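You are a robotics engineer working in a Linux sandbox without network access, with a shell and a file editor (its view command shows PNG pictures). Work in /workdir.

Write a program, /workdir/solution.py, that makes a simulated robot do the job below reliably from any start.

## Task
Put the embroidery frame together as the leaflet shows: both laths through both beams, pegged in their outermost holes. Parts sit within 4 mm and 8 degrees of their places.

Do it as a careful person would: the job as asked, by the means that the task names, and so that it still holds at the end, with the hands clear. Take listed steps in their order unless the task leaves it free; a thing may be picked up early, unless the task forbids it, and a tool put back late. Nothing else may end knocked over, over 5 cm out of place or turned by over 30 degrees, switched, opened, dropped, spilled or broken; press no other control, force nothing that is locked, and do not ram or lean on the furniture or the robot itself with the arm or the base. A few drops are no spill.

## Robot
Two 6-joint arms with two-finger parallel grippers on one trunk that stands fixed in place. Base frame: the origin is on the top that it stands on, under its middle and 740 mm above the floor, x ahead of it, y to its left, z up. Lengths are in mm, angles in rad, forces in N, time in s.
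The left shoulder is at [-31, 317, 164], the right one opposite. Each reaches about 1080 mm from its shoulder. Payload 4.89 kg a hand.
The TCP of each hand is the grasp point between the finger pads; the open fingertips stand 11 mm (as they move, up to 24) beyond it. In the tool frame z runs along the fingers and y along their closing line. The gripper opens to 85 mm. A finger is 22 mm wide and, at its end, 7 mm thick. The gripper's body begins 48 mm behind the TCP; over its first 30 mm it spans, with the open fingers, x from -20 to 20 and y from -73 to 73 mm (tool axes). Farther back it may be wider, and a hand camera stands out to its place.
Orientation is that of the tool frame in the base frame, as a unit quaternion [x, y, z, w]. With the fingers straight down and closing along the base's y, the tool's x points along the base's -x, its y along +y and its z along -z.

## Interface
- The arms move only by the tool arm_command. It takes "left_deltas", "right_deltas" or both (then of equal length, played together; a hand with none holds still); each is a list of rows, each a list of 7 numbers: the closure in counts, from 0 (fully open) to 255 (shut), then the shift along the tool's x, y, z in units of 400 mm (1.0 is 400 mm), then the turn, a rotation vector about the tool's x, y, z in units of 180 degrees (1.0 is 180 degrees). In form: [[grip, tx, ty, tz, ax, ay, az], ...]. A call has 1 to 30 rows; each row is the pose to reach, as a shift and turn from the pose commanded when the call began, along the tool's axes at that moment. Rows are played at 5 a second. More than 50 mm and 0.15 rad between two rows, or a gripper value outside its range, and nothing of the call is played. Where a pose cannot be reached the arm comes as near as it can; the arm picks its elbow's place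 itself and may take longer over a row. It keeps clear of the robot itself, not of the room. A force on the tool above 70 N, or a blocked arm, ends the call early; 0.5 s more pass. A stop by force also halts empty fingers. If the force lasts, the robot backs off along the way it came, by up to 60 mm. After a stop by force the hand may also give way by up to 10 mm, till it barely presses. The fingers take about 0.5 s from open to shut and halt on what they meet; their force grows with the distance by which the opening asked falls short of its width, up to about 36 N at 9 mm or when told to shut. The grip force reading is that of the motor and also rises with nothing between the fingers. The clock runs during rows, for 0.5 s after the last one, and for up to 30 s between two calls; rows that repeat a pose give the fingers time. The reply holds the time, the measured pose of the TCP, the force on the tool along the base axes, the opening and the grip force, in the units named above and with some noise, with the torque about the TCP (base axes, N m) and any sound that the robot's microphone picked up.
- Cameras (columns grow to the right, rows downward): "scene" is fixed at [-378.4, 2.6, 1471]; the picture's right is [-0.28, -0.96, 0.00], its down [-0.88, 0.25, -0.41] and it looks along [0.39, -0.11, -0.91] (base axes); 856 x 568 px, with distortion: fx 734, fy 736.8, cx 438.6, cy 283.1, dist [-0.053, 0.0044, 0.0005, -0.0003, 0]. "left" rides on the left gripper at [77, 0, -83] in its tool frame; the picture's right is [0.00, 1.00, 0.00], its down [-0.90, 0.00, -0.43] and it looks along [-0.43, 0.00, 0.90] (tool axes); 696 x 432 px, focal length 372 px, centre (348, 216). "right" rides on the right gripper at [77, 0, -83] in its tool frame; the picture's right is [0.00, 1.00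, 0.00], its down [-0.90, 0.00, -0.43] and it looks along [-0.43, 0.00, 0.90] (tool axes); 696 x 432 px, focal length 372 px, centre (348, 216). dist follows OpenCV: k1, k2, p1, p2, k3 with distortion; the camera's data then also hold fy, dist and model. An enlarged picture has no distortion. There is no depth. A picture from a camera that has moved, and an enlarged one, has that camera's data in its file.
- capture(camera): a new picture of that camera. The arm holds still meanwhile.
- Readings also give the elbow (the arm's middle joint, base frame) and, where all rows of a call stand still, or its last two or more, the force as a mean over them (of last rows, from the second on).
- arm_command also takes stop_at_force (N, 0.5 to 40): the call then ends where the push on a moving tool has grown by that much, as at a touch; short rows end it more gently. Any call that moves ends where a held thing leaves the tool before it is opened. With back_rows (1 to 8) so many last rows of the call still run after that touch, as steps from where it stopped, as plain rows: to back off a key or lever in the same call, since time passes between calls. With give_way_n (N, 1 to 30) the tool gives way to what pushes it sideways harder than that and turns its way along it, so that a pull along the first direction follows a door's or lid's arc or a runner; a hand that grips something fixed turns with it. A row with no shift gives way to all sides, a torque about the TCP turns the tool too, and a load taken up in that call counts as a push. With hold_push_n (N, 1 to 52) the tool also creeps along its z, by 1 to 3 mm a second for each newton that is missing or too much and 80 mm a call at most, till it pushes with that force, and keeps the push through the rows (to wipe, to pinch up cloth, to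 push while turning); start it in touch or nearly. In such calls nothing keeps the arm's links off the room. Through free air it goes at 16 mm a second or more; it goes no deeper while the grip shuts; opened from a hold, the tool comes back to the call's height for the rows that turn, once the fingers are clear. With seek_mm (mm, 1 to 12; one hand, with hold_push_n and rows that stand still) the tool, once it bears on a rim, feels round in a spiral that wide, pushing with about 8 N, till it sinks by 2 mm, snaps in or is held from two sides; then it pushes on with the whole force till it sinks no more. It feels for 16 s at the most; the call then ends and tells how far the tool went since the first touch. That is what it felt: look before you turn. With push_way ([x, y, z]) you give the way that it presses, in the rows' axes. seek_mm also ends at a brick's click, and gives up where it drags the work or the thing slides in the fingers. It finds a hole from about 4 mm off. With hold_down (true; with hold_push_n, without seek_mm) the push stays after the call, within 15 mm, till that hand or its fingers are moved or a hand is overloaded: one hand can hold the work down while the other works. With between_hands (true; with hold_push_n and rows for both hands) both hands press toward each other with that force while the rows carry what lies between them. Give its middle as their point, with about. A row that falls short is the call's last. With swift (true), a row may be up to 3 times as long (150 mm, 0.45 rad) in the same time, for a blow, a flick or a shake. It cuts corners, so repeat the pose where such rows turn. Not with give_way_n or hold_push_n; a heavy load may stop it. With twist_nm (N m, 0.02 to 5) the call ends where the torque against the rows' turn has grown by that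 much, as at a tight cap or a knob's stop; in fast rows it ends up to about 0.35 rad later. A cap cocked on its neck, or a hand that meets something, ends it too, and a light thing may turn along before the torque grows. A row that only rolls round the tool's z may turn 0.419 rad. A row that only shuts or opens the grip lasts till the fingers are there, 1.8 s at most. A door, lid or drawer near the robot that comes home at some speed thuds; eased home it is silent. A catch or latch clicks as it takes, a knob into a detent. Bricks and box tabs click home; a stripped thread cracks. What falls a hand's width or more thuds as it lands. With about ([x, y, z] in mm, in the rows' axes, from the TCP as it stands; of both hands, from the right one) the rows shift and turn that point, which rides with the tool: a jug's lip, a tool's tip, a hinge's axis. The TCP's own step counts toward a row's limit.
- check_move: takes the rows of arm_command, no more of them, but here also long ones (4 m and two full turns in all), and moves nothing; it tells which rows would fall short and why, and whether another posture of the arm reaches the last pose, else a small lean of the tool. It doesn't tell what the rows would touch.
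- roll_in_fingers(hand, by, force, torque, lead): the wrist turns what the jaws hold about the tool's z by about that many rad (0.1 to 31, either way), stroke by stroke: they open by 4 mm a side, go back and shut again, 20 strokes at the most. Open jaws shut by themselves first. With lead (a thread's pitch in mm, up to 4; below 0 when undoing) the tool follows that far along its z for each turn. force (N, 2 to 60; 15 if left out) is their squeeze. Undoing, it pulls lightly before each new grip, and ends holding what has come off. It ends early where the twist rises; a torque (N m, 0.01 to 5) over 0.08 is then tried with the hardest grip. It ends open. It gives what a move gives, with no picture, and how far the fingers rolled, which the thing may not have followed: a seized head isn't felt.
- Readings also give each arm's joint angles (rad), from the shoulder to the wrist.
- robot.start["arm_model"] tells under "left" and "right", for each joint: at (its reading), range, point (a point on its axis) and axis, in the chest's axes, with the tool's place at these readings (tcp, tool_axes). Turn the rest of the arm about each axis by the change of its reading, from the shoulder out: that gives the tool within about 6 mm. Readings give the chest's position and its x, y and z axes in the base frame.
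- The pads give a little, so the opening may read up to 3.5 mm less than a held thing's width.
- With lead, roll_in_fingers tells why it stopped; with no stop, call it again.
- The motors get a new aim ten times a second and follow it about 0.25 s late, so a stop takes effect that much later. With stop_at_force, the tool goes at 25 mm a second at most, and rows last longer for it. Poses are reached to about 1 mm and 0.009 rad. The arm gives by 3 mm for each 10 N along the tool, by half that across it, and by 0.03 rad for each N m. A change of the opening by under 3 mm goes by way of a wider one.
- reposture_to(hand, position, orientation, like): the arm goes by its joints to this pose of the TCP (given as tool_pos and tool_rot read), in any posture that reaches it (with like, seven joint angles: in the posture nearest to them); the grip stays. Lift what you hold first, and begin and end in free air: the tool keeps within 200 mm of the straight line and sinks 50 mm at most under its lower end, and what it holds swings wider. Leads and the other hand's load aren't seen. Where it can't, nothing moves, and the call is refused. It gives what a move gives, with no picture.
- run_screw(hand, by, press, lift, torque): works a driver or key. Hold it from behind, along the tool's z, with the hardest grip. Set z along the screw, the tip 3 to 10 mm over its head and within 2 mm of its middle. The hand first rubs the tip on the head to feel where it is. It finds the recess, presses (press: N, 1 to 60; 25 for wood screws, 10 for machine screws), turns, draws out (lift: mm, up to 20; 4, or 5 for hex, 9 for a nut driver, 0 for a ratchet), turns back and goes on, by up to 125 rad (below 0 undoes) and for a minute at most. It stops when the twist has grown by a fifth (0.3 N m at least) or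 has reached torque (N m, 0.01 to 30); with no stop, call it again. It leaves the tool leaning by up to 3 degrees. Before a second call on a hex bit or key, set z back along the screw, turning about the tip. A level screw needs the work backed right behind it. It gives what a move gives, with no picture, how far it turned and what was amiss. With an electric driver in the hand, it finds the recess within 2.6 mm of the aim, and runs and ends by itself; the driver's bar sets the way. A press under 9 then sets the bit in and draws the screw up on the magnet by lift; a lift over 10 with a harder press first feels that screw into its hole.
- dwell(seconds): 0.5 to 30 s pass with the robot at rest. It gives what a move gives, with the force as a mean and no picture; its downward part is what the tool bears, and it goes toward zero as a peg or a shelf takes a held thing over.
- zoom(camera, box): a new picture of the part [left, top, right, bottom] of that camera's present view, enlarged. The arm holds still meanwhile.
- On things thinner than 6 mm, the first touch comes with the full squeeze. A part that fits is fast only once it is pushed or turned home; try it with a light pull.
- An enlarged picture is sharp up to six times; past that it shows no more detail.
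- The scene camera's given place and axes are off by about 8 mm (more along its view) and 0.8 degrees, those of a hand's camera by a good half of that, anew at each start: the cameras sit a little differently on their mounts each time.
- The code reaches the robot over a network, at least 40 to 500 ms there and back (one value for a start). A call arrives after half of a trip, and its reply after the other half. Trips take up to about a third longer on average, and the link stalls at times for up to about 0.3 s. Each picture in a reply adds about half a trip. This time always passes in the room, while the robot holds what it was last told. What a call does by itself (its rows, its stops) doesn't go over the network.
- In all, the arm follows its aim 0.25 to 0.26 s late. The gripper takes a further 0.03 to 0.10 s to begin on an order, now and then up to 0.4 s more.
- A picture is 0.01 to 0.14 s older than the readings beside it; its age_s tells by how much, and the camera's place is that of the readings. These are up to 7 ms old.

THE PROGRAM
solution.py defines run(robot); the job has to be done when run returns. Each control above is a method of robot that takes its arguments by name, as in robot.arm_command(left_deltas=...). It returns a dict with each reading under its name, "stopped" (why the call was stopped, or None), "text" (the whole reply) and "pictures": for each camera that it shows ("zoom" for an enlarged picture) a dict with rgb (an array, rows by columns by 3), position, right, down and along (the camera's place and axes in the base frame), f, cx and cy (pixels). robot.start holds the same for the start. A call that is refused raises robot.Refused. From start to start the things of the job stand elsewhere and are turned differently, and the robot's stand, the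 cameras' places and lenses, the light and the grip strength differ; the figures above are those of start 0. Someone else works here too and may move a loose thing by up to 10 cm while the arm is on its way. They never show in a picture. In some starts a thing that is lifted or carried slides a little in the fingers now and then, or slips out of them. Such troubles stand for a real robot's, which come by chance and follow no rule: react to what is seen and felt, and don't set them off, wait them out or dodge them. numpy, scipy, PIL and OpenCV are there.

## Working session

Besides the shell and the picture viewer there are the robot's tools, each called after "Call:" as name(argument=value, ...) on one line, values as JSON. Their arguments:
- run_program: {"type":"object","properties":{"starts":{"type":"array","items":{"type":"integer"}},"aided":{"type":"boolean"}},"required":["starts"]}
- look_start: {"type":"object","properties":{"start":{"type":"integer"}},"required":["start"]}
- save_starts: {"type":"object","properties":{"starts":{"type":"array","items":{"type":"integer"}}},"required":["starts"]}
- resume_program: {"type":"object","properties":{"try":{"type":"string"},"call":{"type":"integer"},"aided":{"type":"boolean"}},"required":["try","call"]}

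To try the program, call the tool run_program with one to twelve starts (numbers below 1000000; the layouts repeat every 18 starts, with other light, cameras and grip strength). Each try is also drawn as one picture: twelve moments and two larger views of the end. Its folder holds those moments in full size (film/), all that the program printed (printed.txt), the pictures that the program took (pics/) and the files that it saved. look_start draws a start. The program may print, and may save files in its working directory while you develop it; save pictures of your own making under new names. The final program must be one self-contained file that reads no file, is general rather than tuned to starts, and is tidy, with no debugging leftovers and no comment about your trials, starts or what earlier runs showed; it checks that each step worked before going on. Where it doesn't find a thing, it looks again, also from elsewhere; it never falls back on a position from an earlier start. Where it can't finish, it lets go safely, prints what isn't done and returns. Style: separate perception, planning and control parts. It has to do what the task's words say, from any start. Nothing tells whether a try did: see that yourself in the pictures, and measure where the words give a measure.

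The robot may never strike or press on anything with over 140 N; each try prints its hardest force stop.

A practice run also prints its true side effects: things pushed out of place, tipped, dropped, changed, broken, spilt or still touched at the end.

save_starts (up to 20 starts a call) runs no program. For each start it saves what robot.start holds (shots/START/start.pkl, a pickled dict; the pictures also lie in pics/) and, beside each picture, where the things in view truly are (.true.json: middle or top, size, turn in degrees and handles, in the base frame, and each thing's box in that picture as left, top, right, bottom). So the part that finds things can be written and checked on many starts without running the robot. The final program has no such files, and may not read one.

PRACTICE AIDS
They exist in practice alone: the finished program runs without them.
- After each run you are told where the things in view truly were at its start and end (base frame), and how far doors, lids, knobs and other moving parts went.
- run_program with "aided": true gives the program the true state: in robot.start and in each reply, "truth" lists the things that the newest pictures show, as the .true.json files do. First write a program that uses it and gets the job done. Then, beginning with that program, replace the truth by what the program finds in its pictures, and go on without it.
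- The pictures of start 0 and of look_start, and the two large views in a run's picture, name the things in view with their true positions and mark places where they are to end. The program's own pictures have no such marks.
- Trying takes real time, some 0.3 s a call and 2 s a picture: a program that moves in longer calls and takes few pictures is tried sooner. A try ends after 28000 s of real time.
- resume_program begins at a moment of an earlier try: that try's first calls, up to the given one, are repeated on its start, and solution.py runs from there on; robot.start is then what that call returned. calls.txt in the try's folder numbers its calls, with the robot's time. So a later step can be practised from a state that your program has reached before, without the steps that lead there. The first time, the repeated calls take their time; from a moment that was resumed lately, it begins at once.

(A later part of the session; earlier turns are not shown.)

```bash
cd /workdir && ls && wc -l src/*.py dev/*.py && cat src/a_head.py && cat mk.sh
```

```text
dev
mk.sh
pics
runs
shots
solution.py
src
start0
summ.py
   102 src/a_head.py
   408 src/b_perception.py
   331 src/c_planning.py
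   160 src/d_control.py
   483 src/e_job.py
    24 dev/c2.py
    39 dev/col2.py
    32 dev/collect.py
    53 dev/dbg.py
    20 dev/ds.py
    62 dev/e1.py
    30 dev/e1r.py
    19 dev/e2.py
    85 dev/e3.py
    14 dev/e4.py
   487 dev/e_job_lathpush.py
    11 dev/ed.py
    25 dev/lib0.py
    24 dev/map.py
    28 dev/meas.py
    11 dev/mont.py
     1 dev/r.py
     1 dev/r3.py
     0 dev/short.py
   659 dev/sol_old.py
    35 dev/t_cal.py
    13 dev/t_perc.py
    17 dev/watch.py
    19 dev/x.py
  3193 total
"""Puts the embroidery frame together: two beams, two laths, four pegs."""
from dataclasses import dataclass
from itertools import islice

import cv2
import numpy as np
from scipy import ndimage
from scipy.optimize import least_squares
from scipy.spatial.transform import Rotation

# Sizes of the parts, in mm.
BEAM_LENGTH, BEAM_WIDTH, BEAM_HEIGHT = 260.0, 32.0, 26.0
LABEL_LENGTH, LABEL_WIDTH, LABEL_THICKNESS = 150.0, 22.0, 0.5
SLOT_OFFSET, SLOT_Z = 95.0, 13.0
LATH_LENGTH, LATH_WIDTH, LATH_THICKNESS = 250.0, 20.0, 8.0
LATH_HOLES = np.array([-90.0, -60.0, -30.0, 30.0, 60.0, 90.0])
OUTER_HOLE, HOLE_RADIUS = 90.0, 3.3
PEG_RADIUS, PEG_HEAD, PEG_SHAFT = 7.5, 19.0, 24.0
TIP_TO_HEAD = PEG_SHAFT + PEG_HEAD / 2
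LATH_TOP_ON_BOARD, BLOCK_TOP = 28.0, 34.0
LATH_TOP_IN_SLOT = 16.0
PEG_PLACES, LATH_PLACES = np.array([-75.0, -25.0, 25.0, 75.0]), (58.0, 110.0)
UP = np.array([0.0, 0.0, 1.0])


def unit(angle):
    return np.array([np.cos(angle), np.sin(angle)])


def wrap(angle, period=2 * np.pi):
    return (angle + period / 2) % period - period / 2


def at_height(xy, z):
    xy = np.asarray(xy, float)
    return np.concatenate([xy, np.full(xy.shape[:-1] + (1,), float(z))], -1)


@dataclass
class Bar:
    """Where a long, level thing lies: its middle, the way of its length and the height of its top."""
    centre: np.ndarray
    angle: float
    top: float = BEAM_HEIGHT

    @property
    def along(self):
        return unit(self.angle)

    @property
    def across(self):
        return unit(self.angle + np.pi / 2)

    def point(self, along, across=0.0):
        return self.centre + np.multiply.outer(along, self.along) + np.multiply.outer(across, self.across)

    def local(self, xy):
        return (np.asarray(xy)[..., :2] - self.centre) @ np.array([self.along, self.across]).T

    def facing(self, angle):
        """The same bar, with the end nearer to that way taken as its front."""
        return Bar(self.centre, angle + wrap(self.angle - angle, np.pi), self.top)

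    def shifted(self, along=0.0, across=0.0):
        return Bar(self.point(along, across), self.angle, self.top)

    def lifted_to(self, top):
        return Bar(self.centre, self.angle, top)


@dataclass
class Rod:
    """A lath or a peg anywhere in space: its tip, and the way that the tip points."""
    tip: np.ndarray
    way: np.ndarray

    @classmethod
    def of(cls, lath):
        """A level lath, with its rear end taken as the tip."""
        return cls(at_height(lath.point(-LATH_LENGTH / 2), lath.top - LATH_THICKNESS / 2), at_height(-lath.along, 0))

    @property
    def heading(self):
        return np.arctan2(self.way[1], self.way[0])

    @property
    def rise(self):
        return np.arcsin(self.way[2])

    def behind(self, distance):
        return self.tip - np.multiply.outer(distance, self.way)

    def facing(self, angle):
        """The same lath, with the end nearer to that way taken as its tip."""
        return self if self.way[:2] @ unit(angle) > 0 else Rod(self.behind(LATH_LENGTH), -self.way)

    def changed(self, values):
        """The rod moved by three values in mm and turned about its tip by two in hundredths of a radian."""
        rise = self.rise + values[4] / 100
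        return Rod(self.tip + values[:3], at_height(np.cos(rise) * unit(self.heading + values[3] / 100), np.sin(rise)))


#!/bin/sh
# development build; ./mk.sh RUN CALL FILE builds a resume script
cd /workdir; cat src/a_head.py src/b_perception.py src/c_planning.py src/d_control.py src/e_job.py dev/dbg.py > solution.py
if [ -n "$1" ]; then echo "STATE=$(grep "^($2," runs/$1/marks.txt | tail -1)" >> solution.py; cat $3 >> solution.py; fi
python -c "import solution"
```

```bash
cd /workdir && cat src/b_perception.py
```

```text
# ---------------------------------------------------------------- perception

class Camera:
    """What has been learnt about a hand camera: the error of its mount and its colour cast."""

    def __init__(self, picture, tool_position):
        axes = np.array([picture[k] for k in ("right", "down", "along")])
        self.from_tool = axes @ (np.array(picture["position"]) - tool_position)
        self.mount = np.zeros(6)
        self.cast = None


class View:
    """One picture, with maps of its brightness and colour and the geometry to measure in it."""

    def __init__(self, picture, camera, tool_position):
        self.camera = camera
        self.f, self.centre = picture["f"], np.array([picture["cx"], picture["cy"]], float)
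        self.given_axes = Rotation.from_matrix(np.array([picture[k] for k in ("right", "down", "along")]).T)
        self.given_position = np.array(tool_position, float) + self.given_axes.apply(camera.from_tool)
        rgb = self.undistorted(picture).astype(np.float32)
        log = np.log(rgb + 8)
        red, yellow = log[..., 0] - log[..., 1], log[..., 1] - log[..., 2]
        if camera.cast is None:
            camera.cast = np.median(red), np.median(yellow)
        self.grey = rgb.mean(2)
        self.light = np.log(self.grey + 8)
        self.red, self.yellow = red - camera.cast[0], yellow - camera.cast[1]

    def undistorted(self, picture):
        rgb = np.asarray(picture["rgb"])
        if not np.any(picture.get("dist", 0)):
            return rgb
        pinhole = np.array([[self.f, 0, self.centre[0]], [0, self.f, self.centre[1]], [0, 0, 1]])
        lens = pinhole.copy()
        lens[1, 1] = picture.get("fy", self.f)
        return cv2.undistort(rgb, lens, np.array(picture["dist"], float), None, pinhole)

    def pose(self, mount=None):
        mount = self.camera.mount if mount is None else mount
        axes = self.given_axes * Rotation.from_rotvec(mount[3:])
        return self.given_position + self.given_axes.apply(mount[:3]), axes.as_matrix()

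    def project(self, points, mount=None):
        position, axes = self.pose(mount)
        seen = (points - position) @ axes
        return self.f * seen[..., :2] / np.maximum(seen[..., 2:], 1.0) + self.centre

    def on_plane(self, pixels, z):
        position, axes = self.pose()
        rays = at_height((pixels - self.centre) / self.f, 1.0) @ axes.T
        return (position + rays * (z - position[2]) / rays[..., 2:])[..., :2]

    def pixels_per_mm(self, point):
        position, axes = self.pose()
        return self.f / max((point - position) @ axes[:, 2], 1.0)

    @staticmethod
    def at_pixels(channel, pixels):
        """Values between the pixels; nan outside the picture."""
        return ndimage.map_coordinates(channel, [pixels[..., 1], pixels[..., 0]], order=1, cval=np.nan)

    def sample(self, channel, xy, z):
        return self.at_pixels(channel, self.project(at_height(xy, z)))


def grid(area):
    """Points 1 mm apart over (x from, x to, y from, y to)."""
    xs, ys = np.arange(area[0], area[1]), np.arange(area[2], area[3])
    return np.stack(np.meshgrid(xs, ys, indexing="ij"), -1).astype(float)


def around(xy, reach):
    return xy[0] - reach, xy[0] + reach, xy[1] - reach, xy[1] + reach


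def circle(count):
    return unit(np.arange(count) * 2 * np.pi / count).T


def mean_seen(values, least=0.3):
    """Mean of the values that lie in the picture; nan if these are too few."""
    seen = np.isfinite(values)
    return values[seen].mean() if seen.mean() >= least else np.nan


def edge_offsets(channel, pixels, normals, reach):
    """How far along each normal the channel falls most steeply, and by how much it falls there."""
    step = max(0.25, reach / 24)
    offsets = np.arange(-reach - 4 * step, reach + 4.1 * step, step)
    profiles = View.at_pixels(channel, pixels[:, None] + offsets[:, None] * normals[:, None])
    inside = np.isfinite(profiles).all(1)
    fall = -ndimage.gaussian_filter1d(np.nan_to_num(profiles), 0.7 / step, order=1, axis=1, mode="nearest") / step
    peak = np.argmax(fall[:, 2:-2], 1) + 2
    before, top, after = (fall[np.arange(len(peak)), peak + k] for k in (-1, 0, 1))
    real = inside & (top > before) & (top >= after) & (top > 0)
    fine = 0.5 * (before - after) / np.minimum(before - 2 * top + after, -1e-9)
    return offsets[peak] + np.clip(fine, -1, 1) * step, np.where(real, top, 0.0)


def fit_outline(channel, outline, guess, reaches):
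    """Lays an outline on the edges where the channel falls outward.

    outline(values) gives pixels and their outward normals. Returns the values, how much wider than
    the outline the edges lie (pixels) and which of the points found an edge that agrees.
    """
    values, swell, agree = np.array(guess, float), 0.0, None
    for reach in reaches:
        pixels, normals = outline(values)
        offsets, strength = edge_offsets(channel, pixels, normals, reach)
        usable = strength > 0.15 * np.percentile(strength, 80)
        if usable.sum() < len(values) + 4:
            return values, swell, np.zeros(len(pixels), bool)
        slopes = [((outline(values + d)[0] - pixels) * normals).sum(1) / 1e-3 for d in np.eye(len(values)) * 1e-3]
        system = np.column_stack(slopes + [np.ones(len(pixels))])
        weights = usable.astype(float)
        for scale in np.geomspace(reach, max(0.35, reach / 8), 6):
            weighted = system * weights[:, None]
            change = np.linalg.solve(weighted.T @ system + 1e-2 * np.eye(system.shape[1]), weighted.T @ offsets)
            misses = offsets - system @ change
            weights = usable / (1 + (misses / scale) ** 2) ** 2
        values, swell = values + change[:-1], change[-1]
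        agree = usable & (np.abs(misses) < max(0.8, reach / 4))
    return values, swell, agree


def flat_outline(view, points, normals, z):
    """Pixels and normals in the picture of an outline that lies level at that height."""
    pixels = view.project(at_height(points, z))
    tangents = view.project(at_height(points + 0.1 * normals[:, ::-1] * [-1, 1], z)) - pixels
    outward = view.project(at_height(points + 0.1 * normals, z)) - pixels
    turned = tangents[:, ::-1] * [1, -1]
    turned *= np.sign((turned * outward).sum(1))[:, None]
    return pixels, turned / np.maximum(np.linalg.norm(turned, axis=1), 1e-9)[:, None]


def measure_hole(view, xy, z):
    """The middle of the hole near xy, or None if no whole hole shows there."""
    ring, scale = circle(28), view.pixels_per_mm(at_height(xy, z))
    centre, swell, agree = fit_outline(
        -view.grey, lambda c: flat_outline(view, c + HOLE_RADIUS * ring, ring, z), xy,
        [max(2.0, 2.2 * scale), max(1.5, 1.2 * scale)])
    depth = np.median(view.sample(view.light, centre + 5.5 * ring, z)) - np.median(
        view.sample(view.light, centre + 1.5 * ring, z))
    good = agree.mean() > 0.7 and abs(swell / scale) < 0.9 and depth > 0.2 and np.linalg.norm(centre - xy) < 3.5
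    return centre if good else None


def find_holes(view, z, area):
    """Middles of all round dark spots of a hole's size on that level."""
    points = grid(area)
    light = ndimage.gaussian_filter(np.nan_to_num(view.sample(view.light, points, z)), 1.0)
    rim = np.min([np.roll(light, np.round(6 * d).astype(int), (0, 1)) for d in circle(8)], 0)
    depth = np.where(light > 1, rim - light, 0)
    spots = points[(depth > 0.25) & (depth == ndimage.maximum_filter(depth, 9))]
    holes = [measure_hole(view, spot, z) for spot in spots]
    return np.array([hole for hole in holes if hole is not None]).reshape(-1, 2)


def label_edges():
    """Points on the edge of a beam's label and their normals, in the beam's own axes."""
    length, width = np.arange(-72, 73, 3.0), np.arange(-8.5, 9, 1.0)
    points, normals = [], []
    for side in (-1, 1):
        points += [(s, side * LABEL_WIDTH / 2) for s in length] + [(side * LABEL_LENGTH / 2, t) for t in width]
        normals += [(0, side)] * len(length) + [(side, 0)] * len(width)
    return np.array(points), np.array(normals, float)


def measure_beam(view, guess):
    """The beam near the guess, by its label; None unless both sides and an end of the label show."""
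    points, normals = label_edges()

    def outline(values):
        bar = Bar(values[:2], values[2] / 100)
        return flat_outline(view, bar.point(*points.T), normals @ np.array([bar.along, bar.across]),
                            guess.top + LABEL_THICKNESS)

    scale = view.pixels_per_mm(at_height(guess.centre, guess.top))
    values, swell, agree = fit_outline(view.grey, outline, [*guess.centre, 100 * guess.angle],
                                       [6 * scale, 3 * scale, max(2.0, scale)])
    beam = Bar(values[:2], values[2] / 100, guess.top)
    sides = min(agree[normals[:, 1] == side].mean() for side in (-1, 1))
    ends = [side for side in (-1, 1) if agree[normals[:, 0] == side].mean() > 0.6]
    if sides < 0.35 or not ends or abs(swell / scale) > 1.2:
        return None
    label = mean_seen(view.sample(view.red, beam.point(np.arange(-70.0, 71, 5)), beam.top))
    wood = [mean_seen(view.sample(view.red, beam.point(end * np.arange(78.0, 86)), beam.top)) for end in ends]
    return beam if max(wood) - label > 0.08 else None


def find_beams(view, area):
    """All beams that lie label up in the area."""
    points = grid(area)
    light = np.nan_to_num(view.sample(view.light, points, BEAM_HEIGHT)).astype(np.float32)
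    narrow = cv2.morphologyEx(light, cv2.MORPH_TOPHAT, cv2.getStructuringElement(cv2.MORPH_ELLIPSE, (29, 29)))
    pale = np.nan_to_num(view.sample(view.red, points, BEAM_HEIGHT), nan=1.0) < 0.12
    regions, _ = ndimage.label(ndimage.binary_opening((narrow > 0.2) & pale, np.ones((9, 9))))
    beams = []
    for number, box in enumerate(ndimage.find_objects(regions), 1):
        blob = points[box][regions[box] == number]
        if not 1000 < len(blob) < 4500:
            continue
        way = np.linalg.eigh(np.cov(blob.T))[1][:, 1]
        bar = Bar(blob.mean(0), np.arctan2(way[1], way[0]))
        extent = bar.local(blob)[:, 0]
        for middle in (extent.min() + LABEL_LENGTH / 2, extent.max() - LABEL_LENGTH / 2):
            beam = measure_beam(view, bar.shifted(middle))
            if beam and all(np.linalg.norm(beam.centre - other.centre) > 20 for other in beams):
                beams.append(beam)
                break
    return beams


def by_its_hole(view, beam, station):
    """The beam placed by the hole at that distance from its middle, if that shows."""
    hole = measure_hole(view, beam.point(station), BEAM_HEIGHT)
    return beam if hole is None else Bar(hole, beam.angle).shifted(-station)


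def bar_through(holes, stations, top):
    """The level bar that has these holes at these distances from its middle."""
    way = np.polyfit(stations, holes, 1)[0]
    angle = np.arctan2(way[1], way[0])
    return Bar(holes.mean(0) - stations.mean() * unit(angle), angle, top)


def measure_lath(view, guess, stations=LATH_HOLES):
    """The lath near the guess, by its holes; None unless three of them show."""
    found = [(s, measure_hole(view, guess.point(s), guess.top)) for s in stations]
    found = [(s, hole) for s, hole in found if hole is not None]
    if len(found) < 3:
        return None
    return bar_through(np.array([hole for _, hole in found]), np.array([s for s, _ in found]), guess.top)


def find_laths(view, top, area, least=5, leeway=0.05):
    """All laths with their top at about that height; the leeway is how far their holes' spacing may seem off."""
    holes = find_holes(view, top, area)
    apart = np.linalg.norm(holes[:, None] - holes, axis=2)
    laths = []
    for first, second in np.argwhere(np.abs(apart / 60 - 1) < leeway):
        for station in (30.0, -30.0):
            expected = holes[first] + np.outer(LATH_HOLES - station, holes[second] - holes[first]) / 60
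            misses = np.linalg.norm(expected[:, None] - holes, axis=2)
            hit = misses.min(1) < 2 + 0.03 * np.abs(LATH_HOLES - station)
            if hit.sum() >= least:
                laths.append((hit.sum(), bar_through(holes[misses.argmin(1)[hit]], LATH_HOLES[hit], top)))
    kept = []
    for _, lath in sorted(laths, key=lambda entry: -entry[0]):
        if not any(abs(other.local(lath.centre)[1]) < 8 and abs(wrap(other.angle - lath.angle, np.pi)) < 0.1
                   for other in kept):
            kept.append(lath)
    return kept


def locate_lath(view, guess, firmness=1.0):
    """The lath near the guess, in space, or None. The firmness is how far the guess's direction is trusted."""
    def holes_of(values):
        return guess.changed(values).behind(LATH_HOLES + LATH_LENGTH / 2) + UP * LATH_THICKNESS / 2

    expected = holes_of(np.zeros(5))
    level = expected[:, 2].mean()
    found = find_holes(view, level, around(expected.mean(0), LATH_LENGTH / 2))
    offsets = found[:, None] - view.on_plane(view.project(expected), level)
    apart = np.linalg.norm(offsets, axis=2) + 2 * np.abs(offsets @ unit(guess.heading + np.pi / 2))
    near = apart.min(1) < 14
    if near.sum() < 2:
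        return None
    pixels, which = view.project(at_height(found[near], level)), apart.argmin(1)[near]
    doubt = np.array([0.01, 0.01, 0.02, 0.1 * firmness, 0.25 * firmness])
    fit = least_squares(lambda v: np.append(view.project(holes_of(v)[which]) - pixels, doubt * v), np.zeros(5))
    return guess.changed(fit.x) if np.abs(fit.fun[:-5]).max() < 1.8 else None


def locate_laths(view, area):
    """All laths that show their holes, however high and at whatever slope they lie."""
    laths = [locate_lath(view, Rod.of(lath), 0.1) for lath in find_laths(view, 18.0, area, 4, 0.12)]
    return [lath for lath in laths if lath is not None]


def head_outline(view, xy, floor):
    """The silhouette of the head of an upright peg that rests on that level."""
    rims = [(PEG_RADIUS, 0.0), (PEG_RADIUS, PEG_HEAD - 3), (4.0, PEG_HEAD)]
    pixels = view.project(np.concatenate([at_height(xy + r * circle(60), floor + z) for r, z in rims]))
    normals = circle(48)
    return pixels[np.argmax(normals @ pixels.T, 1)], normals


def measure_peg(view, xy, floor):
    """Where the peg near xy stands in a hole on that level, or None."""
    scale = view.pixels_per_mm(at_height(xy, floor + PEG_HEAD))
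    centre, swell, agree = fit_outline(view.yellow, lambda c: head_outline(view, c, floor), xy,
                                       [2.8 * scale, 2 * scale, max(2.0, scale)])
    return centre if agree.mean() > 0.6 and abs(swell / scale) < 1.3 else None


def brass_spots(view, z, area, known=()):
    """Brass-coloured spots as thick as a peg's head, but for the known heads: (place on that level, its pixels)."""
    brass = ndimage.binary_fill_holes(ndimage.binary_closing(view.yellow > 0.5, iterations=2))
    regions, _ = ndimage.label(brass)
    depth = ndimage.distance_transform_edt(brass)
    spots = []
    for number in np.flatnonzero(np.bincount(regions.ravel())[1:] > 100) + 1:
        inside = regions == number
        deepest = depth[inside].max()
        place = view.on_plane(np.argwhere(inside & (depth > 0.7 * deepest)).mean(0)[::-1], z)
        scale = view.pixels_per_mm(at_height(place, z))
        sized = 5 < deepest / scale < 10.5 and inside.sum() / scale ** 2 < 800
        new = all(np.linalg.norm(view.on_plane(view.project(head), z) - place) > 12 for head in known)
        if sized and new and area[0] < place[0] < area[1] and area[2] < place[1] < area[3]:
            spots.append((place, inside))
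    return spots


def find_pegs(view, floor, area):
    """All pegs that stand in holes on that level."""
    pegs = [measure_peg(view, place, floor) for place, _ in brass_spots(view, floor + PEG_HEAD / 2, area)]
    return [peg for peg in pegs if peg is not None]


def find_block(view, area):
    """The block in which all four pegs stand in a row, or None."""
    pegs = np.array(sorted(find_pegs(view, BLOCK_TOP, area), key=lambda peg: peg[0]))
    if len(pegs) != len(PEG_PLACES):
        return None
    block = bar_through(pegs, PEG_PLACES, BLOCK_TOP)
    return block if np.abs(block.point(PEG_PLACES) - pegs).max() < 3 else None


def locate_peg(views, near, known):
    """The peg near that place that is none of the known ones, however it lies, by its shape in the views; or None."""
    stations = np.concatenate([np.arange(4.0, 27, 2), TIP_TO_HEAD + np.array([-2.5, 0, 2.0])])
    radii = np.where(stations < 28, 2.8, PEG_RADIUS + 0.2)
    seen, rays = [], []
    for view in views:
        spots = brass_spots(view, PEG_RADIUS, around(near, 45), known)
        if spots:
            place, inside = min(spots, key=lambda spot: np.linalg.norm(spot[0] - near))
            pixels = np.argwhere(ndimage.binary_dilation(inside, iterations=10)[::2, ::2]) * 2
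            seen.append((view, pixels[:, ::-1], inside[tuple(pixels.T)]))
            middle = view.project(at_height(place, PEG_RADIUS))
            rays.append([at_height(view.on_plane(middle, z), z) for z in range(6, 56, 2)])
    if len(seen) < 2:
        return None
    head = np.mean(rays, 0)[np.argmin(np.var(rays, 0).sum(1))]

    def peg_of(values):
        way = values[3:] / np.linalg.norm(values[3:])
        return Rod(values[:3] + TIP_TO_HEAD * way, way)

    def misses(values, blur):
        parts = []
        for view, pixels, inside in seen:
            apart = np.linalg.norm(pixels[:, None] - view.project(peg_of(values).behind(stations)), axis=2)
            outside = (apart / view.pixels_per_mm(head) - radii).min(1)
            parts.append(0.5 - 0.5 * np.tanh(outside / blur) - inside)
        return np.concatenate(parts + [[np.linalg.norm(values[3:]) / TIP_TO_HEAD - 1]])

    ways = [UP, -UP, *at_height(circle(6), 0.2)]
    fits = [least_squares(misses, [*head, *TIP_TO_HEAD * way], args=(3.0,), max_nfev=15) for way in ways]
    fit = least_squares(misses, min(fits, key=lambda fit: fit.cost).x, args=(0.8,), max_nfev=20)
    wrong = (np.abs(fit.fun) > 0.5).sum() / sum(inside.sum() for _, _, inside in seen)
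    log('peg fit', round(wrong, 2), len(seen))
    return peg_of(fit.x) if wrong < 0.5 else None


def hole_sightings(view, area):
    """(place, height, pixel) of every hole that shows in a beam or in a lath on the board."""
    bars = [(beam, (-SLOT_OFFSET, SLOT_OFFSET)) for beam in find_beams(view, area)]
    bars += [(lath, LATH_HOLES) for lath in find_laths(view, LATH_TOP_ON_BOARD, area)]
    holes = [(measure_hole(view, bar.point(s), bar.top), bar.top) for bar, stations in bars for s in stations]
    return [(hole, z, view.project(at_height(hole, z))) for hole, z in holes if hole is not None]


def calibrate(views, area):
    """Corrects the camera's mount so that the views agree on the holes; gives the misfit in pixels."""
    places, sightings = [], []
    for number, view in enumerate(views):
        taken = set()
        for hole, z, pixel in hole_sightings(view, area):
            apart = [np.inf if k in taken or p[2] != z else np.linalg.norm(p[:2] - hole) for k, p in enumerate(places)]
            if min(apart, default=np.inf) > 14:
                places.append(at_height(hole, z))
                apart.append(0.0)
            taken.add(int(np.argmin(apart)))
            sightings.append((number, int(np.argmin(apart)), *pixel))
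    sightings, places = np.array(sightings).reshape(-1, 4), np.array(places).reshape(-1, 3)
    seen_in, which = sightings[:, 0].astype(int), sightings[:, 1].astype(int)
    shared = np.bincount(which, minlength=1)[which] > 1
    if shared.sum() < 12:
        return np.inf
    camera, spread = views[0].camera, np.array([15, 15, 15, 0.05, 0.05, 0.05])

    def misses(values):
        points = np.column_stack([values[6:].reshape(-1, 2), places[:, 2]])[which]
        pixels = np.zeros((len(which), 2))
        for number, view in enumerate(views):
            pixels[seen_in == number] = view.project(points[seen_in == number], values[:6] * spread)
        return np.concatenate([(pixels - sightings[:, 2:]).ravel(), 0.2 * values[:6]])

    values = np.concatenate([camera.mount / spread, places[:, :2].ravel()])
    for loss, scale in (("soft_l1", 2.0), ("cauchy", 0.5)):
        values = least_squares(misses, values, loss=loss, f_scale=scale, x_scale="jac", max_nfev=40).x
    camera.mount = values[:6] * spread
    return np.median(np.linalg.norm(misses(values)[:-6].reshape(-1, 2), axis=1)[shared])
```

```bash
cd /workdir && cat src/c_planning.py src/d_control.py
```

```text
# ------------------------------------------------------------------ planning

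# A pose of the tool is x, y, z, yaw, lean, roll. With no turn the fingers point down and close
# along y, and the camera is on the -x side; a lean tips the wrist away from the camera's side.
YAW, LEAN = 3, 4
FINGERS_DOWN = Rotation.from_euler("y", np.pi)
FINGER_GAPS = (0.0, 8.6, 18.5, 28.6, 38.5, 52.4, 65.1, 85.0)
FINGER_COUNTS = (255, 230, 200, 170, 140, 100, 60, 0)
FINGER_LENGTHS = (23.8, 24.3, 24.2, 23.6, 22.6, 20.7, 17.6, 11.2)
FINGER_WIDTH = 22.0
CAMERA_PLACE, CAMERA_AXIS = np.array([77.0, 0.0, -83.0]), np.array([-0.43, 0.0, 0.90])


def grip_for(gap):
    return round(np.interp(gap, FINGER_GAPS, FINGER_COUNTS))


def pose_at(x, y, z, yaw, lean=0.0):
    """A pose from a place in mm and turns in degrees."""
    return np.array([x, y, z, np.radians(yaw), np.radians(lean), 0.0])


def turn_of(pose):
    return Rotation.from_euler("z", pose[YAW]) * FINGERS_DOWN * Rotation.from_euler("YX", pose[LEAN:])


def pose_from(position, quaternion, near_yaw):
    yaw, lean, roll = (Rotation.from_quat(quaternion) * FINGERS_DOWN.inv()).as_euler("ZYX")
    return np.array([*position, near_yaw + wrap(yaw - near_yaw), lean, -roll])


def raised(pose, by):
    return pose + [0, 0, by, 0, 0, 0]


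def moved(pose, by):
    return pose + np.pad(by, (0, 6 - len(by)))


def view_pose(xy, z, distance, yaw, lean):
    """The pose from which the hand's camera looks at that point; yaw and lean in degrees."""
    pose = pose_at(*xy, z, yaw, lean)
    return moved(pose, -turn_of(pose).apply(CAMERA_PLACE + distance * CAMERA_AXIS))


def grasp_pose(xy, tip_z, yaw, lean, gap):
    """The pose that puts the ends of the fingers, at that gap, over xy with their lowest corner at tip_z."""
    pose = np.array([*xy, tip_z + abs(np.sin(lean)) * FINGER_WIDTH / 2, yaw, lean, 0.0])
    return moved(pose, -turn_of(pose).apply([0, 0, np.interp(gap, FINGER_GAPS, FINGER_LENGTHS)]))


def pressing_pose(xy, z, yaw, lean):
    """The pose that puts the lowest edge of the shut fingers on that point."""
    return grasp_pose(xy - FINGER_WIDTH / 2 * np.cos(lean) * unit(yaw), z, yaw, lean, 0)


# The work is done on the free table between the robot's mast, the feet of its arms and the leaflet.
TABLE, BOARD_SIDE, PEG_GROUND = (-100, 340, -340, 380), (-100, 340, -380, -60), (-90, 330, -380, 420)
MAST_BERTH = 140.0
PAIRING_PLACE = Bar(np.array([100.0, 157.0]), 0.0)
PEGGING_PLACE = Bar(np.array([137.0, 250.0]), 0.0)
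FAR_BEAM_PLACE = Bar(np.array([137.0, 290.0]), 0.0)
OPEN_PLACE = np.array([170.0, -40.0])
RIGHT_WAY_IN = [pose_at(400, -420, 350, 45), pose_at(280, -150, 350, 90)]
RIGHT_ASIDE = pose_at(180, -120, 160, 0, 25)
LEFT_WAY_FROM_START, LEFT_READY = [pose_at(220, 80, 350, -90)], pose_at(85, 160, 200, 0)
LEFT_WAY_OUT = [pose_at(100, 150, 350, -90), pose_at(-60, 140, 350, -90), pose_at(-300, 250, 350, -90)]
SURVEY = [pose_at(190, -120, 260, 180, 5), pose_at(150, -100, 180, 90, 35), pose_at(120, -130, 90, 90, 15),
          pose_at(140, -170, 130, 0, 25), pose_at(150, -90, 200, 0, 25), pose_at(180, 100, 330, 0, 15),
          pose_at(150, 200, 200, 0, 25)]
BEAM_VIEWS = [pose_at(210, 200, 230, 0, 25), pose_at(150, 200, 200, 0, 25), pose_at(200, 120, 300, 0, 25),
              pose_at(150, 120, 220, -45, 30), pose_at(200, 220, 200, 45, 30), pose_at(140, 200, 260, 0, 35)]
LATH_VIEWS = [pose_at(160, -190, 150, 0, 25), pose_at(190, -150, 220, 0, 30), pose_at(150, -100, 180, 90, 35)]
PEG_VIEWS = [pose_at(120, -235, 130, 90, 32), pose_at(150, -200, 170, 90, 35), pose_at(70, -200, 150, 90, 35)]
OVERVIEWS = [view_pose(xy, 0, 310, yaw, 25) for xy, yaw in (
    ((160, -110), 0), ((160, 30), 0), ((150, 190), 0), ((200, 0), -90), ((190, 220), -90), ((190, -170), 90),
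    ((90, 150), -45), ((90, -150), 45), ((100, 280), 0))]
LATH_OVERVIEWS = OVERVIEWS + [view_pose(xy, 0, 200, -90, 25) for xy in ((195, 60), (60, 130))]
THREADED_DEPTH = 1.5 * BEAM_WIDTH + LATH_LENGTH / 2 - OUTER_HOLE
LATH_CARRY_TOP, PEG_CARRY_HEIGHT, PEG_LEAN = 63.0, 95.0, np.radians(30)
SLIDING_HOLD = 60, 26


@dataclass
class Threading:
    """How one lath goes in, while the left hand holds the two beams side by side at the place.

    hold is where along the beams the left hand holds and how it leans, reach how far from its tip the right
    hand takes the lath, stroke how deep the first push goes. The lath comes by the (x, y, angle) of way_round.
    """
    side: int
    place: Bar
    hold: tuple
    reach: float
    lean: float
    stroke: float
    way_round: list
    peg_yaw: float

    def lath_in(self, pair, depth):
        """The lath with its tip that deep in the slot."""
        centre = pair.point(self.side * SLOT_OFFSET, depth - BEAM_WIDTH - LATH_LENGTH / 2)
        return Bar(centre, pair.angle - np.pi / 2, LATH_TOP_IN_SLOT)

    def depth_of(self, pair, lath):
        """How deep that lath is in the slot, or None if it is not in it."""
        tip = lath.facing(pair.angle + np.pi / 2).tip
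        along, across = pair.local(tip)
        inside = abs(along - self.side * SLOT_OFFSET) < 6 and abs(tip[2] - SLOT_Z) < 7 and across > 2 - BEAM_WIDTH
        return across + BEAM_WIDTH if inside else None

    def carry_places(self):
        return [Bar(np.array([x, y], float), np.radians(angle), LATH_CARRY_TOP) for x, y, angle in self.way_round]


# Beside the mast the hand has room for short strokes only.
THREADINGS = [Threading(1, Bar(np.array([97.0, 167.0]), 0.0), (-10, 10), 125, 30, 90, [(160, -104, -29)], -90),
              Threading(-1, Bar(np.array([121.0, 243.0]), np.radians(10)), SLIDING_HOLD, 78, 28, 42,
                        [(175, -105, -45), (136, 25, -80)], -30)]


def path_through(poses, step):
    """Rows along straight legs between the poses, at most step mm and a matching turn apart."""
    rows = []
    for start, end in zip(poses, poses[1:]):
        change = end - start
        turn = np.linalg.norm(change[YAW:]) / min(0.13, 0.004 * step)
        count = max(1, int(np.ceil(max(np.linalg.norm(change[:3]) / step, turn))))
        rows += [start + change * k / count for k in range(1, count + 1)]
    return rows


def nearest_on_path(poses, pose):
    """The pose on the path that is nearest to this one, or this one if it is well off the path."""
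    fine = np.concatenate([np.linspace(start, end, 60) for start, end in zip(poses, poses[1:])])
    apart = np.linalg.norm((fine - pose) * [1, 1, 1, 20, 20, 20], axis=1)
    return fine[np.argmin(apart)] if apart.min() < 6 else pose


def route(start, goal, height):
    """Poses that lead up to that height, round the front of the mast and down to the goal."""
    first, last = (raised(pose, max(0.0, height - pose[2])) for pose in (start, goal))
    line = np.linspace(first, last, 50)
    nearest = line[np.argmin(np.linalg.norm(line[:, :2], axis=1))]
    ends = min(np.linalg.norm(first[:2]), np.linalg.norm(last[:2]))
    if np.linalg.norm(nearest[:2]) >= min(MAST_BERTH, ends - 3):
        return [first, last, goal]
    return [first, np.array([MAST_BERTH + 25, 0, *nearest[2:]]), last, goal]


def peg_route(start, goal):
    """Poses that carry a peg low between the block and the frame, and turn it where there is room."""
    first, last = (raised(pose, max(0.0, PEG_CARRY_HEIGHT - pose[2])) for pose in (start, goal))
    turning = [np.array([MAST_BERTH + 25, np.clip(pose[1], -130, 10), *pose[2:]]) for pose in (first, last)]
    return [first, *turning, last, goal]


def views_round(place):
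    """Poses that show a small thing closely, from different sides."""
    turns = ((0, 25), (-60, 45), (60, 45), (0, 0), (-90, 25), (90, 25), (-30, 35), (30, 35))
    return [view_pose(place, 10, 200, yaw, lean) for yaw, lean in turns]


def carried(pose, bar, goal):
    """The pose that takes a bar, held in this pose, to the goal."""
    return moved(pose, [*goal.point(*bar.local(pose)) - pose[:2], goal.top - bar.top, goal.angle - bar.angle])


def middle_of(first, second):
    return Bar((first.centre + second.centre) / 2, (first.angle + second.angle) / 2, first.top)


def beams_of(pair):
    return [pair.shifted(0, side * BEAM_WIDTH / 2) for side in (-1, 1)]


def peg_holes(beams):
    """The holes of the near and the far beam in the order in which they are pegged."""
    return [beam.point(threading.side * SLOT_OFFSET) for beam in beams[::-1] for threading in THREADINGS]


def heads_of(pegs, floor):
    return [at_height(peg, floor + PEG_HEAD / 2) for peg in pegs]


def rack_places(block):
    return [block.shifted(0, across).lifted_to(LATH_TOP_ON_BOARD) for across in LATH_PLACES]


def offsets_at_slots(beam, goal):
    """How far the beam's slots are from those of the goal, along it and across it."""
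    slots = np.array([-SLOT_OFFSET, SLOT_OFFSET])
    return goal.local(beam.point(slots)) - goal.local(goal.point(slots))


def lies_on(lath, place):
    """Whether a lath lies level on that place of the board."""
    ends = lath.behind(np.array([0, LATH_LENGTH]))
    along, across = place.local(ends).T
    level = np.abs(ends[:, 2] + LATH_THICKNESS / 2 - place.top).max() < 5.5
    return level and abs(along.mean()) < 25 and np.abs(across).max() < 12


def lies_at(bar, goal, within):
    """Whether both ends of the bar are that near to the ends of the goal."""
    ends = np.array([-BEAM_LENGTH, BEAM_LENGTH]) / 2
    return np.linalg.norm(bar.point(ends) - goal.point(ends), axis=1).max() < within


def sag_in_slot(depth):
    """By how much the tip of a loose lath points up, when it is that deep in the slots."""
    return 1.1 / np.clip(depth - 10, 30, 2 * BEAM_WIDTH)


@dataclass
class Grasp:
    """How a thing sits in the hand: its tip in the tool's frame, and the lean at which it is level or upright."""
    tip: np.ndarray
    lean: float

    @classmethod
    def of(cls, pose, tip, tilt=0.0):
        return cls(turn_of(pose).inv().apply(tip - pose[:3]), pose[LEAN] - tilt)

    def tip_at(self, pose):
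        return pose[:3] + turn_of(pose).apply(self.tip)

    def lath_at(self, pose):
        return Rod(self.tip_at(pose), turn_of(pose).apply([np.cos(self.lean), 0, np.sin(self.lean)]))

    def pose_for(self, tip, yaw):
        pose = np.array([0, 0, 0, yaw, self.lean, 0.0])
        return moved(pose, tip - self.tip_at(pose))

    def pose_for_lath(self, lath):
        return self.pose_for(Rod.of(lath).tip, lath.angle)


def beam_grips(beam, other):
    """Poses that take a beam where the other leaves room for the fingers, the nearest to its middle first."""
    for station in sorted(np.arange(-115.0, 116, 15), key=lambda s: abs(s + 9)):
        fingers = np.array([beam.point(station + s, t) for s in (-13, 13) for t in (-34, -20, 20, 34)])
        if not (np.abs(other.local(fingers)) < [BEAM_LENGTH / 2 + 1, BEAM_WIDTH / 2 + 1]).all(1).any():
            for lean in (0, 25):
                yield grasp_pose(beam.point(station), 8, beam.angle, np.radians(lean), BEAM_WIDTH)


def lath_grip(lath, reach, lean):
    """The pose that takes a lath that far from its tip, with that lean in degrees."""
    spot = lath.behind(reach)
    return grasp_pose(spot[:2], max(1.2, spot[2] - 10), wrap(lath.heading + np.pi), np.radians(lean), LATH_WIDTH)


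def lath_strokes(lath, depth, stroke, lean):
    """Ways that take a lath which is so deep in its slot and move it on by the stroke; the lean is in degrees."""
    for turn, lean in ((0, lean), (0, lean / 2), (np.pi, 0), (0, 0)):
        for outside in (40, 55):
            spot = lath.point(depth + outside + max(stroke, 0) - LATH_LENGTH / 2)
            grip = grasp_pose(spot, 4, lath.angle + turn, np.radians(lean), LATH_WIDTH)
            yield [raised(grip, 28), grip, moved(grip, -(stroke + 4) * lath.along)]


def lath_grip_leeway(lath, grip):
    """How far short of that pose the fingers may stop and still reach the middle of the lath's edges."""
    end = grip[:3] + turn_of(grip).apply([-FINGER_WIDTH / 2, 0, np.interp(LATH_WIDTH, FINGER_GAPS, FINGER_LENGTHS)])
    return lath.behind((lath.tip - end) @ lath.way)[2] - 0.5 - end[2]


def ways_to_rack(lath, threading, place, misses):
    """Ways that take a fallen lath and bring it to its place on the board; after a miss, others come first."""
    for reach in np.roll([125, 95, 155, 70, 180, 50], -misses):
        for rod in (lath.facing(2.4), lath.facing(2.4 - np.pi)):
            for lean in (0, 20, 30):
                grip, middle = lath_grip(rod, reach, lean), rod.behind(LATH_LENGTH / 2)
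                places = [Bar(middle[:2], grip[YAW], LATH_CARRY_TOP)]
                ahead = [bar for bar in threading.carry_places()[::-1] if bar.centre[1] < middle[1]]
                for bar in ahead + [place.lifted_to(LATH_CARRY_TOP), place]:
                    places.append(bar.facing(places[-1].angle))
                grasp = Grasp.of(grip, rod.tip, rod.rise)
                yield [grip, *map(grasp.pose_for_lath, places)]


def peg_grip(peg, yaw, lean, offset=0.0):
    """The pose that takes a peg by its head, or that far toward the wrist from it; the lean is in degrees."""
    head, lean = peg.behind(TIP_TO_HEAD), np.radians(lean)
    xy = head[:2] + (offset - np.sin(lean) * FINGER_WIDTH / 2) * unit(yaw)
    return grasp_pose(xy, max(1.2, head[2] - 7), wrap(yaw), lean, 2 * PEG_RADIUS)


def peg_grasp(pose, peg):
    """How a peg sits in fingers that have shut on its head, with its tip down or away from the wrist."""
    grasp = Grasp.of(pose, peg.tip, np.arctan2(-peg.way[:2] @ unit(pose[YAW]), -peg.way[2]))
    return Grasp(grasp.tip * [1, 0, 1], grasp.lean)


def stands_upright(peg):
    return peg.rise < -1.25


def laid_flat(peg):
    way = at_height(unit(peg.heading), 0)
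    return Rod(at_height(peg.behind(TIP_TO_HEAD)[:2], PEG_RADIUS) + TIP_TO_HEAD * way, way)


def lies_ready(peg):
    """Whether a peg lies flat on the open place, turned so that the hand can set it upright."""
    head = peg.behind(TIP_TO_HEAD)
    return (np.linalg.norm(head[:2] - OPEN_PLACE) < 70 and head[2] < 11 and abs(peg.rise) < 0.25
            and abs(wrap(peg.heading - np.pi / 2)) < 0.45)


def fallen_peg_grips(peg, misses):
    """How wide to open for a fallen peg, and poses that take it. After a miss the fingers come down elsewhere."""
    crosswise, offset = [(True, 0), (True, 6), (True, -7), (False, 5), (False, -5)][misses % 5]
    steep = abs(peg.rise) > 1.25
    heading = (-0.5 if steep else peg.heading) + (0 if crosswise else np.pi / 2)
    ends_on = not (crosswise or steep)
    held = Rod(peg.tip + 12 * peg.way, peg.way) if ends_on else peg
    yaws = sorted([heading, heading + np.pi], key=lambda yaw: abs(wrap(yaw + 0.3)))
    leans = (30, 0) if steep and peg.rise < 0 else (0, 30)
    grips = [peg_grip(held, yaw, lean, offset * np.cos(yaw - heading)) for lean in leans for yaw in yaws]
    return 54 if ends_on else 25, grips


def laying_pose(grip, peg):
    """The pose over the open place that lays the peg, held in that pose, level with its tip to the left."""
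    turn = 0.0 if abs(peg.rise) > 1.25 else grip[YAW] - peg.heading
    lean = np.clip(grip[LEAN] + peg.rise * np.cos(turn), -0.55, 0.8)
    return np.array([*OPEN_PLACE, 75, wrap(turn + np.pi / 2), lean, 0])


# ------------------------------------------------------------------- control

class Trouble(Exception):
    """A step did not work."""


class Hand:
    """Moves one arm and its gripper, keeps track of what was commanded, and takes its pictures."""

    ROWS_A_CALL = 30

    def __init__(self, robot, name):
        self.robot, self.name = robot, name
        self.reading = robot.start
        self.camera = None
        self.grip = 0
        self.aim = np.zeros(6)
        self.aim = self.pose

    def read(self, key):
        return self.reading[f"{self.name}_{key}"]

    @property
    def pose(self):
        return pose_from(self.read("tool_pos"), self.read("tool_rot"), self.aim[YAW])

    @property
    def force(self):
        return np.array(self.read("contact_force"))

    @property
    def gap(self):
        return self.read("finger_gap")

    def rows(self, poses):
        back = turn_of(self.aim).inv()
        rows = [[self.grip, *map(float, back.apply(pose[:3] - self.aim[:3]) / 400),
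                 *map(float, (back * turn_of(pose)).as_rotvec() / np.pi)] for pose in poses]
        return {f"{self.name}_deltas": rows}

    def play(self, poses, slack=8.0, **options):
        """Plays the poses as rows; gives False if the arm was stopped or fell short by more than the slack."""
        for first in range(0, len(poses), self.ROWS_A_CALL):
            path = np.array([self.aim, *poses[first:first + self.ROWS_A_CALL]])
            self.reading = self.robot.arm_command(**self.rows(path[1:]), **options)
            self.aim = path[-1]
            if self.reading["stopped"] or self.off(self.aim) > slack:
                self.aim = (path.min(0) + path.max(0)) / 2
                log('STOP', self.name, fp(self.pose), 'for', fp(path[-1]), str(self.reading['stopped'])[16:75], self.force)
                self.aim = nearest_on_path(path, self.pose)
                return False
        return True

    def can_reach(self, *poses):
        return "every row is in reach" in self.robot.check_move(**self.rows(poses))["text"]

    def first_in_reach(self, ways):
        """The first of these lists of poses that the arm can follow."""
        for way in islice(ways, 40):
            if self.can_reach(*way):
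                return way
        raise Trouble(f"the {self.name} hand has no way to take the part")

    def off(self, goal):
        """How far the tool is from that pose, in mm; a turn counts by what it does 60 mm away."""
        return np.abs((goal - self.pose) * [1, 1, 1, 60, 60, 60]).max()

    def travel(self, *goals, step=45.0):
        """Goes through free air, by way of these poses."""
        arrived = self.play(path_through([self.aim, *goals], step) + [goals[-1]], slack=20)
        if arrived and self.off(self.aim) > 6:
            log('OFF', self.name, fp(self.pose - self.aim))
            self.aim = self.pose
            arrived = self.shift(goals[-1] - self.aim)
        if not arrived:
            raise Trouble(self.reading["stopped"] or f"the {self.name} arm does not reach {np.round(goals[-1][:3])}")
        self.aim += (self.pose - self.aim) * [0.2, 0.2, 0.2, 0.05, 0.05, 0.05]

    def go(self, goal, height=100.0, step=45.0):
        """Goes there over the top of the parts."""
        self.travel(*route(self.aim, goal, height), step=step)

    def shift(self, change, step=10.0, limit=None):
        """Moves by that much from where it is aimed; gives False if the push grew by more than the limit."""
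        goal = moved(self.aim, change)
        options = {} if limit is None else {"stop_at_force": float(limit)}
        return self.play(path_through([self.aim, goal], step) + [goal], **options)

    def settle(self, goal, within=0.5, tries=3):
        """Corrects the aim until the measured pose is at the goal."""
        for _ in range(tries):
            if self.off(goal) < within or not self.shift(goal - self.pose):
                break
        return self.off(goal)

    def approach(self, goal, gap, within=0.8, short=2.0, height=100.0):
        """Comes down to the pose with the fingers at that gap, feeling its way; it may end that much short."""
        self.set_gap(gap)
        self.go(raised(goal, 28), height)
        self.settle(raised(goal, 28), 1.0, 2)
        if not self.shift([0, 0, goal[2] - self.pose[2]], limit=5):
            if self.pose[2] > goal[2] + short:
                raise Trouble(f"the {self.name} hand met something on its way down")
            goal = raised(goal, max(0.0, self.pose[2] - goal[2] + 0.7))
        if self.settle(goal, within, 2) > 3:
            raise Trouble(f"the {self.name} hand did not come down to its place")

    def touch(self, goal, force):
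        """Comes down with shut fingers on what should lie under them at that pose; gives how much higher it is met."""
        self.set_gap(0)
        self.go(raised(goal, 13), 90)
        self.settle(raised(goal, 13), 0.8, 2)
        self.shift([0, 0, -19], step=1.5, limit=force)
        return self.pose[2] - goal[2]

    def drag(self, change, force):
        """Moves by that much while it presses down with that force."""
        self.play([self.aim] * 6 + path_through([self.aim, moved(self.aim, change)], 3), hold_push_n=force)
        self.aim[:3] = self.pose[:3]

    def set_gap(self, gap):
        """Opens or shuts the fingers; 0 grips as hard as they can."""
        if grip_for(gap) != self.grip:
            self.grip = grip_for(gap)
            self.play([self.aim] * 3)

    def take(self, width):
        """Grips hard, and checks that a thing of that width is between the fingers."""
        self.set_gap(0)
        self.check_hold(width)

    def check_hold(self, width):
        if not -3.5 < self.gap - width < 2.5:
            raise Trouble(f"the {self.name} fingers are {self.gap:.0f} mm apart, not {width:.0f} mm")

    def rise(self, by):
        """Goes straight up, or at a slant where the robot itself is in the way."""
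        top = self.pose[2] + by
        for aside in ((0, 0), (0, -15), (15, 0), (0, 15), (-15, 0)):
            if self.shift([*aside, top - self.pose[2]], step=20):
                return

    def leave(self, gap, rise=45.0):
        """Lets go and draws the fingers up."""
        self.set_gap(gap)
        self.rise(rise)

    def set_down(self):
        """Lowers whatever it holds until that rests, lets go and rises clear of it."""
        if self.grip == FINGER_COUNTS[0] and self.gap > 4:
            self.shift([0, 0, min(0.0, 15 - self.pose[2])], step=4, limit=3)
            self.set_gap(self.gap + 12)
        self.rise(max(0.0, 100 - self.pose[2]))

    def look(self):
        picture = self.robot.capture(camera=self.name)["pictures"][self.name]
        self.camera = self.camera or Camera(picture, self.pose[:3])
        return View(picture, self.camera, self.pose[:3])
```

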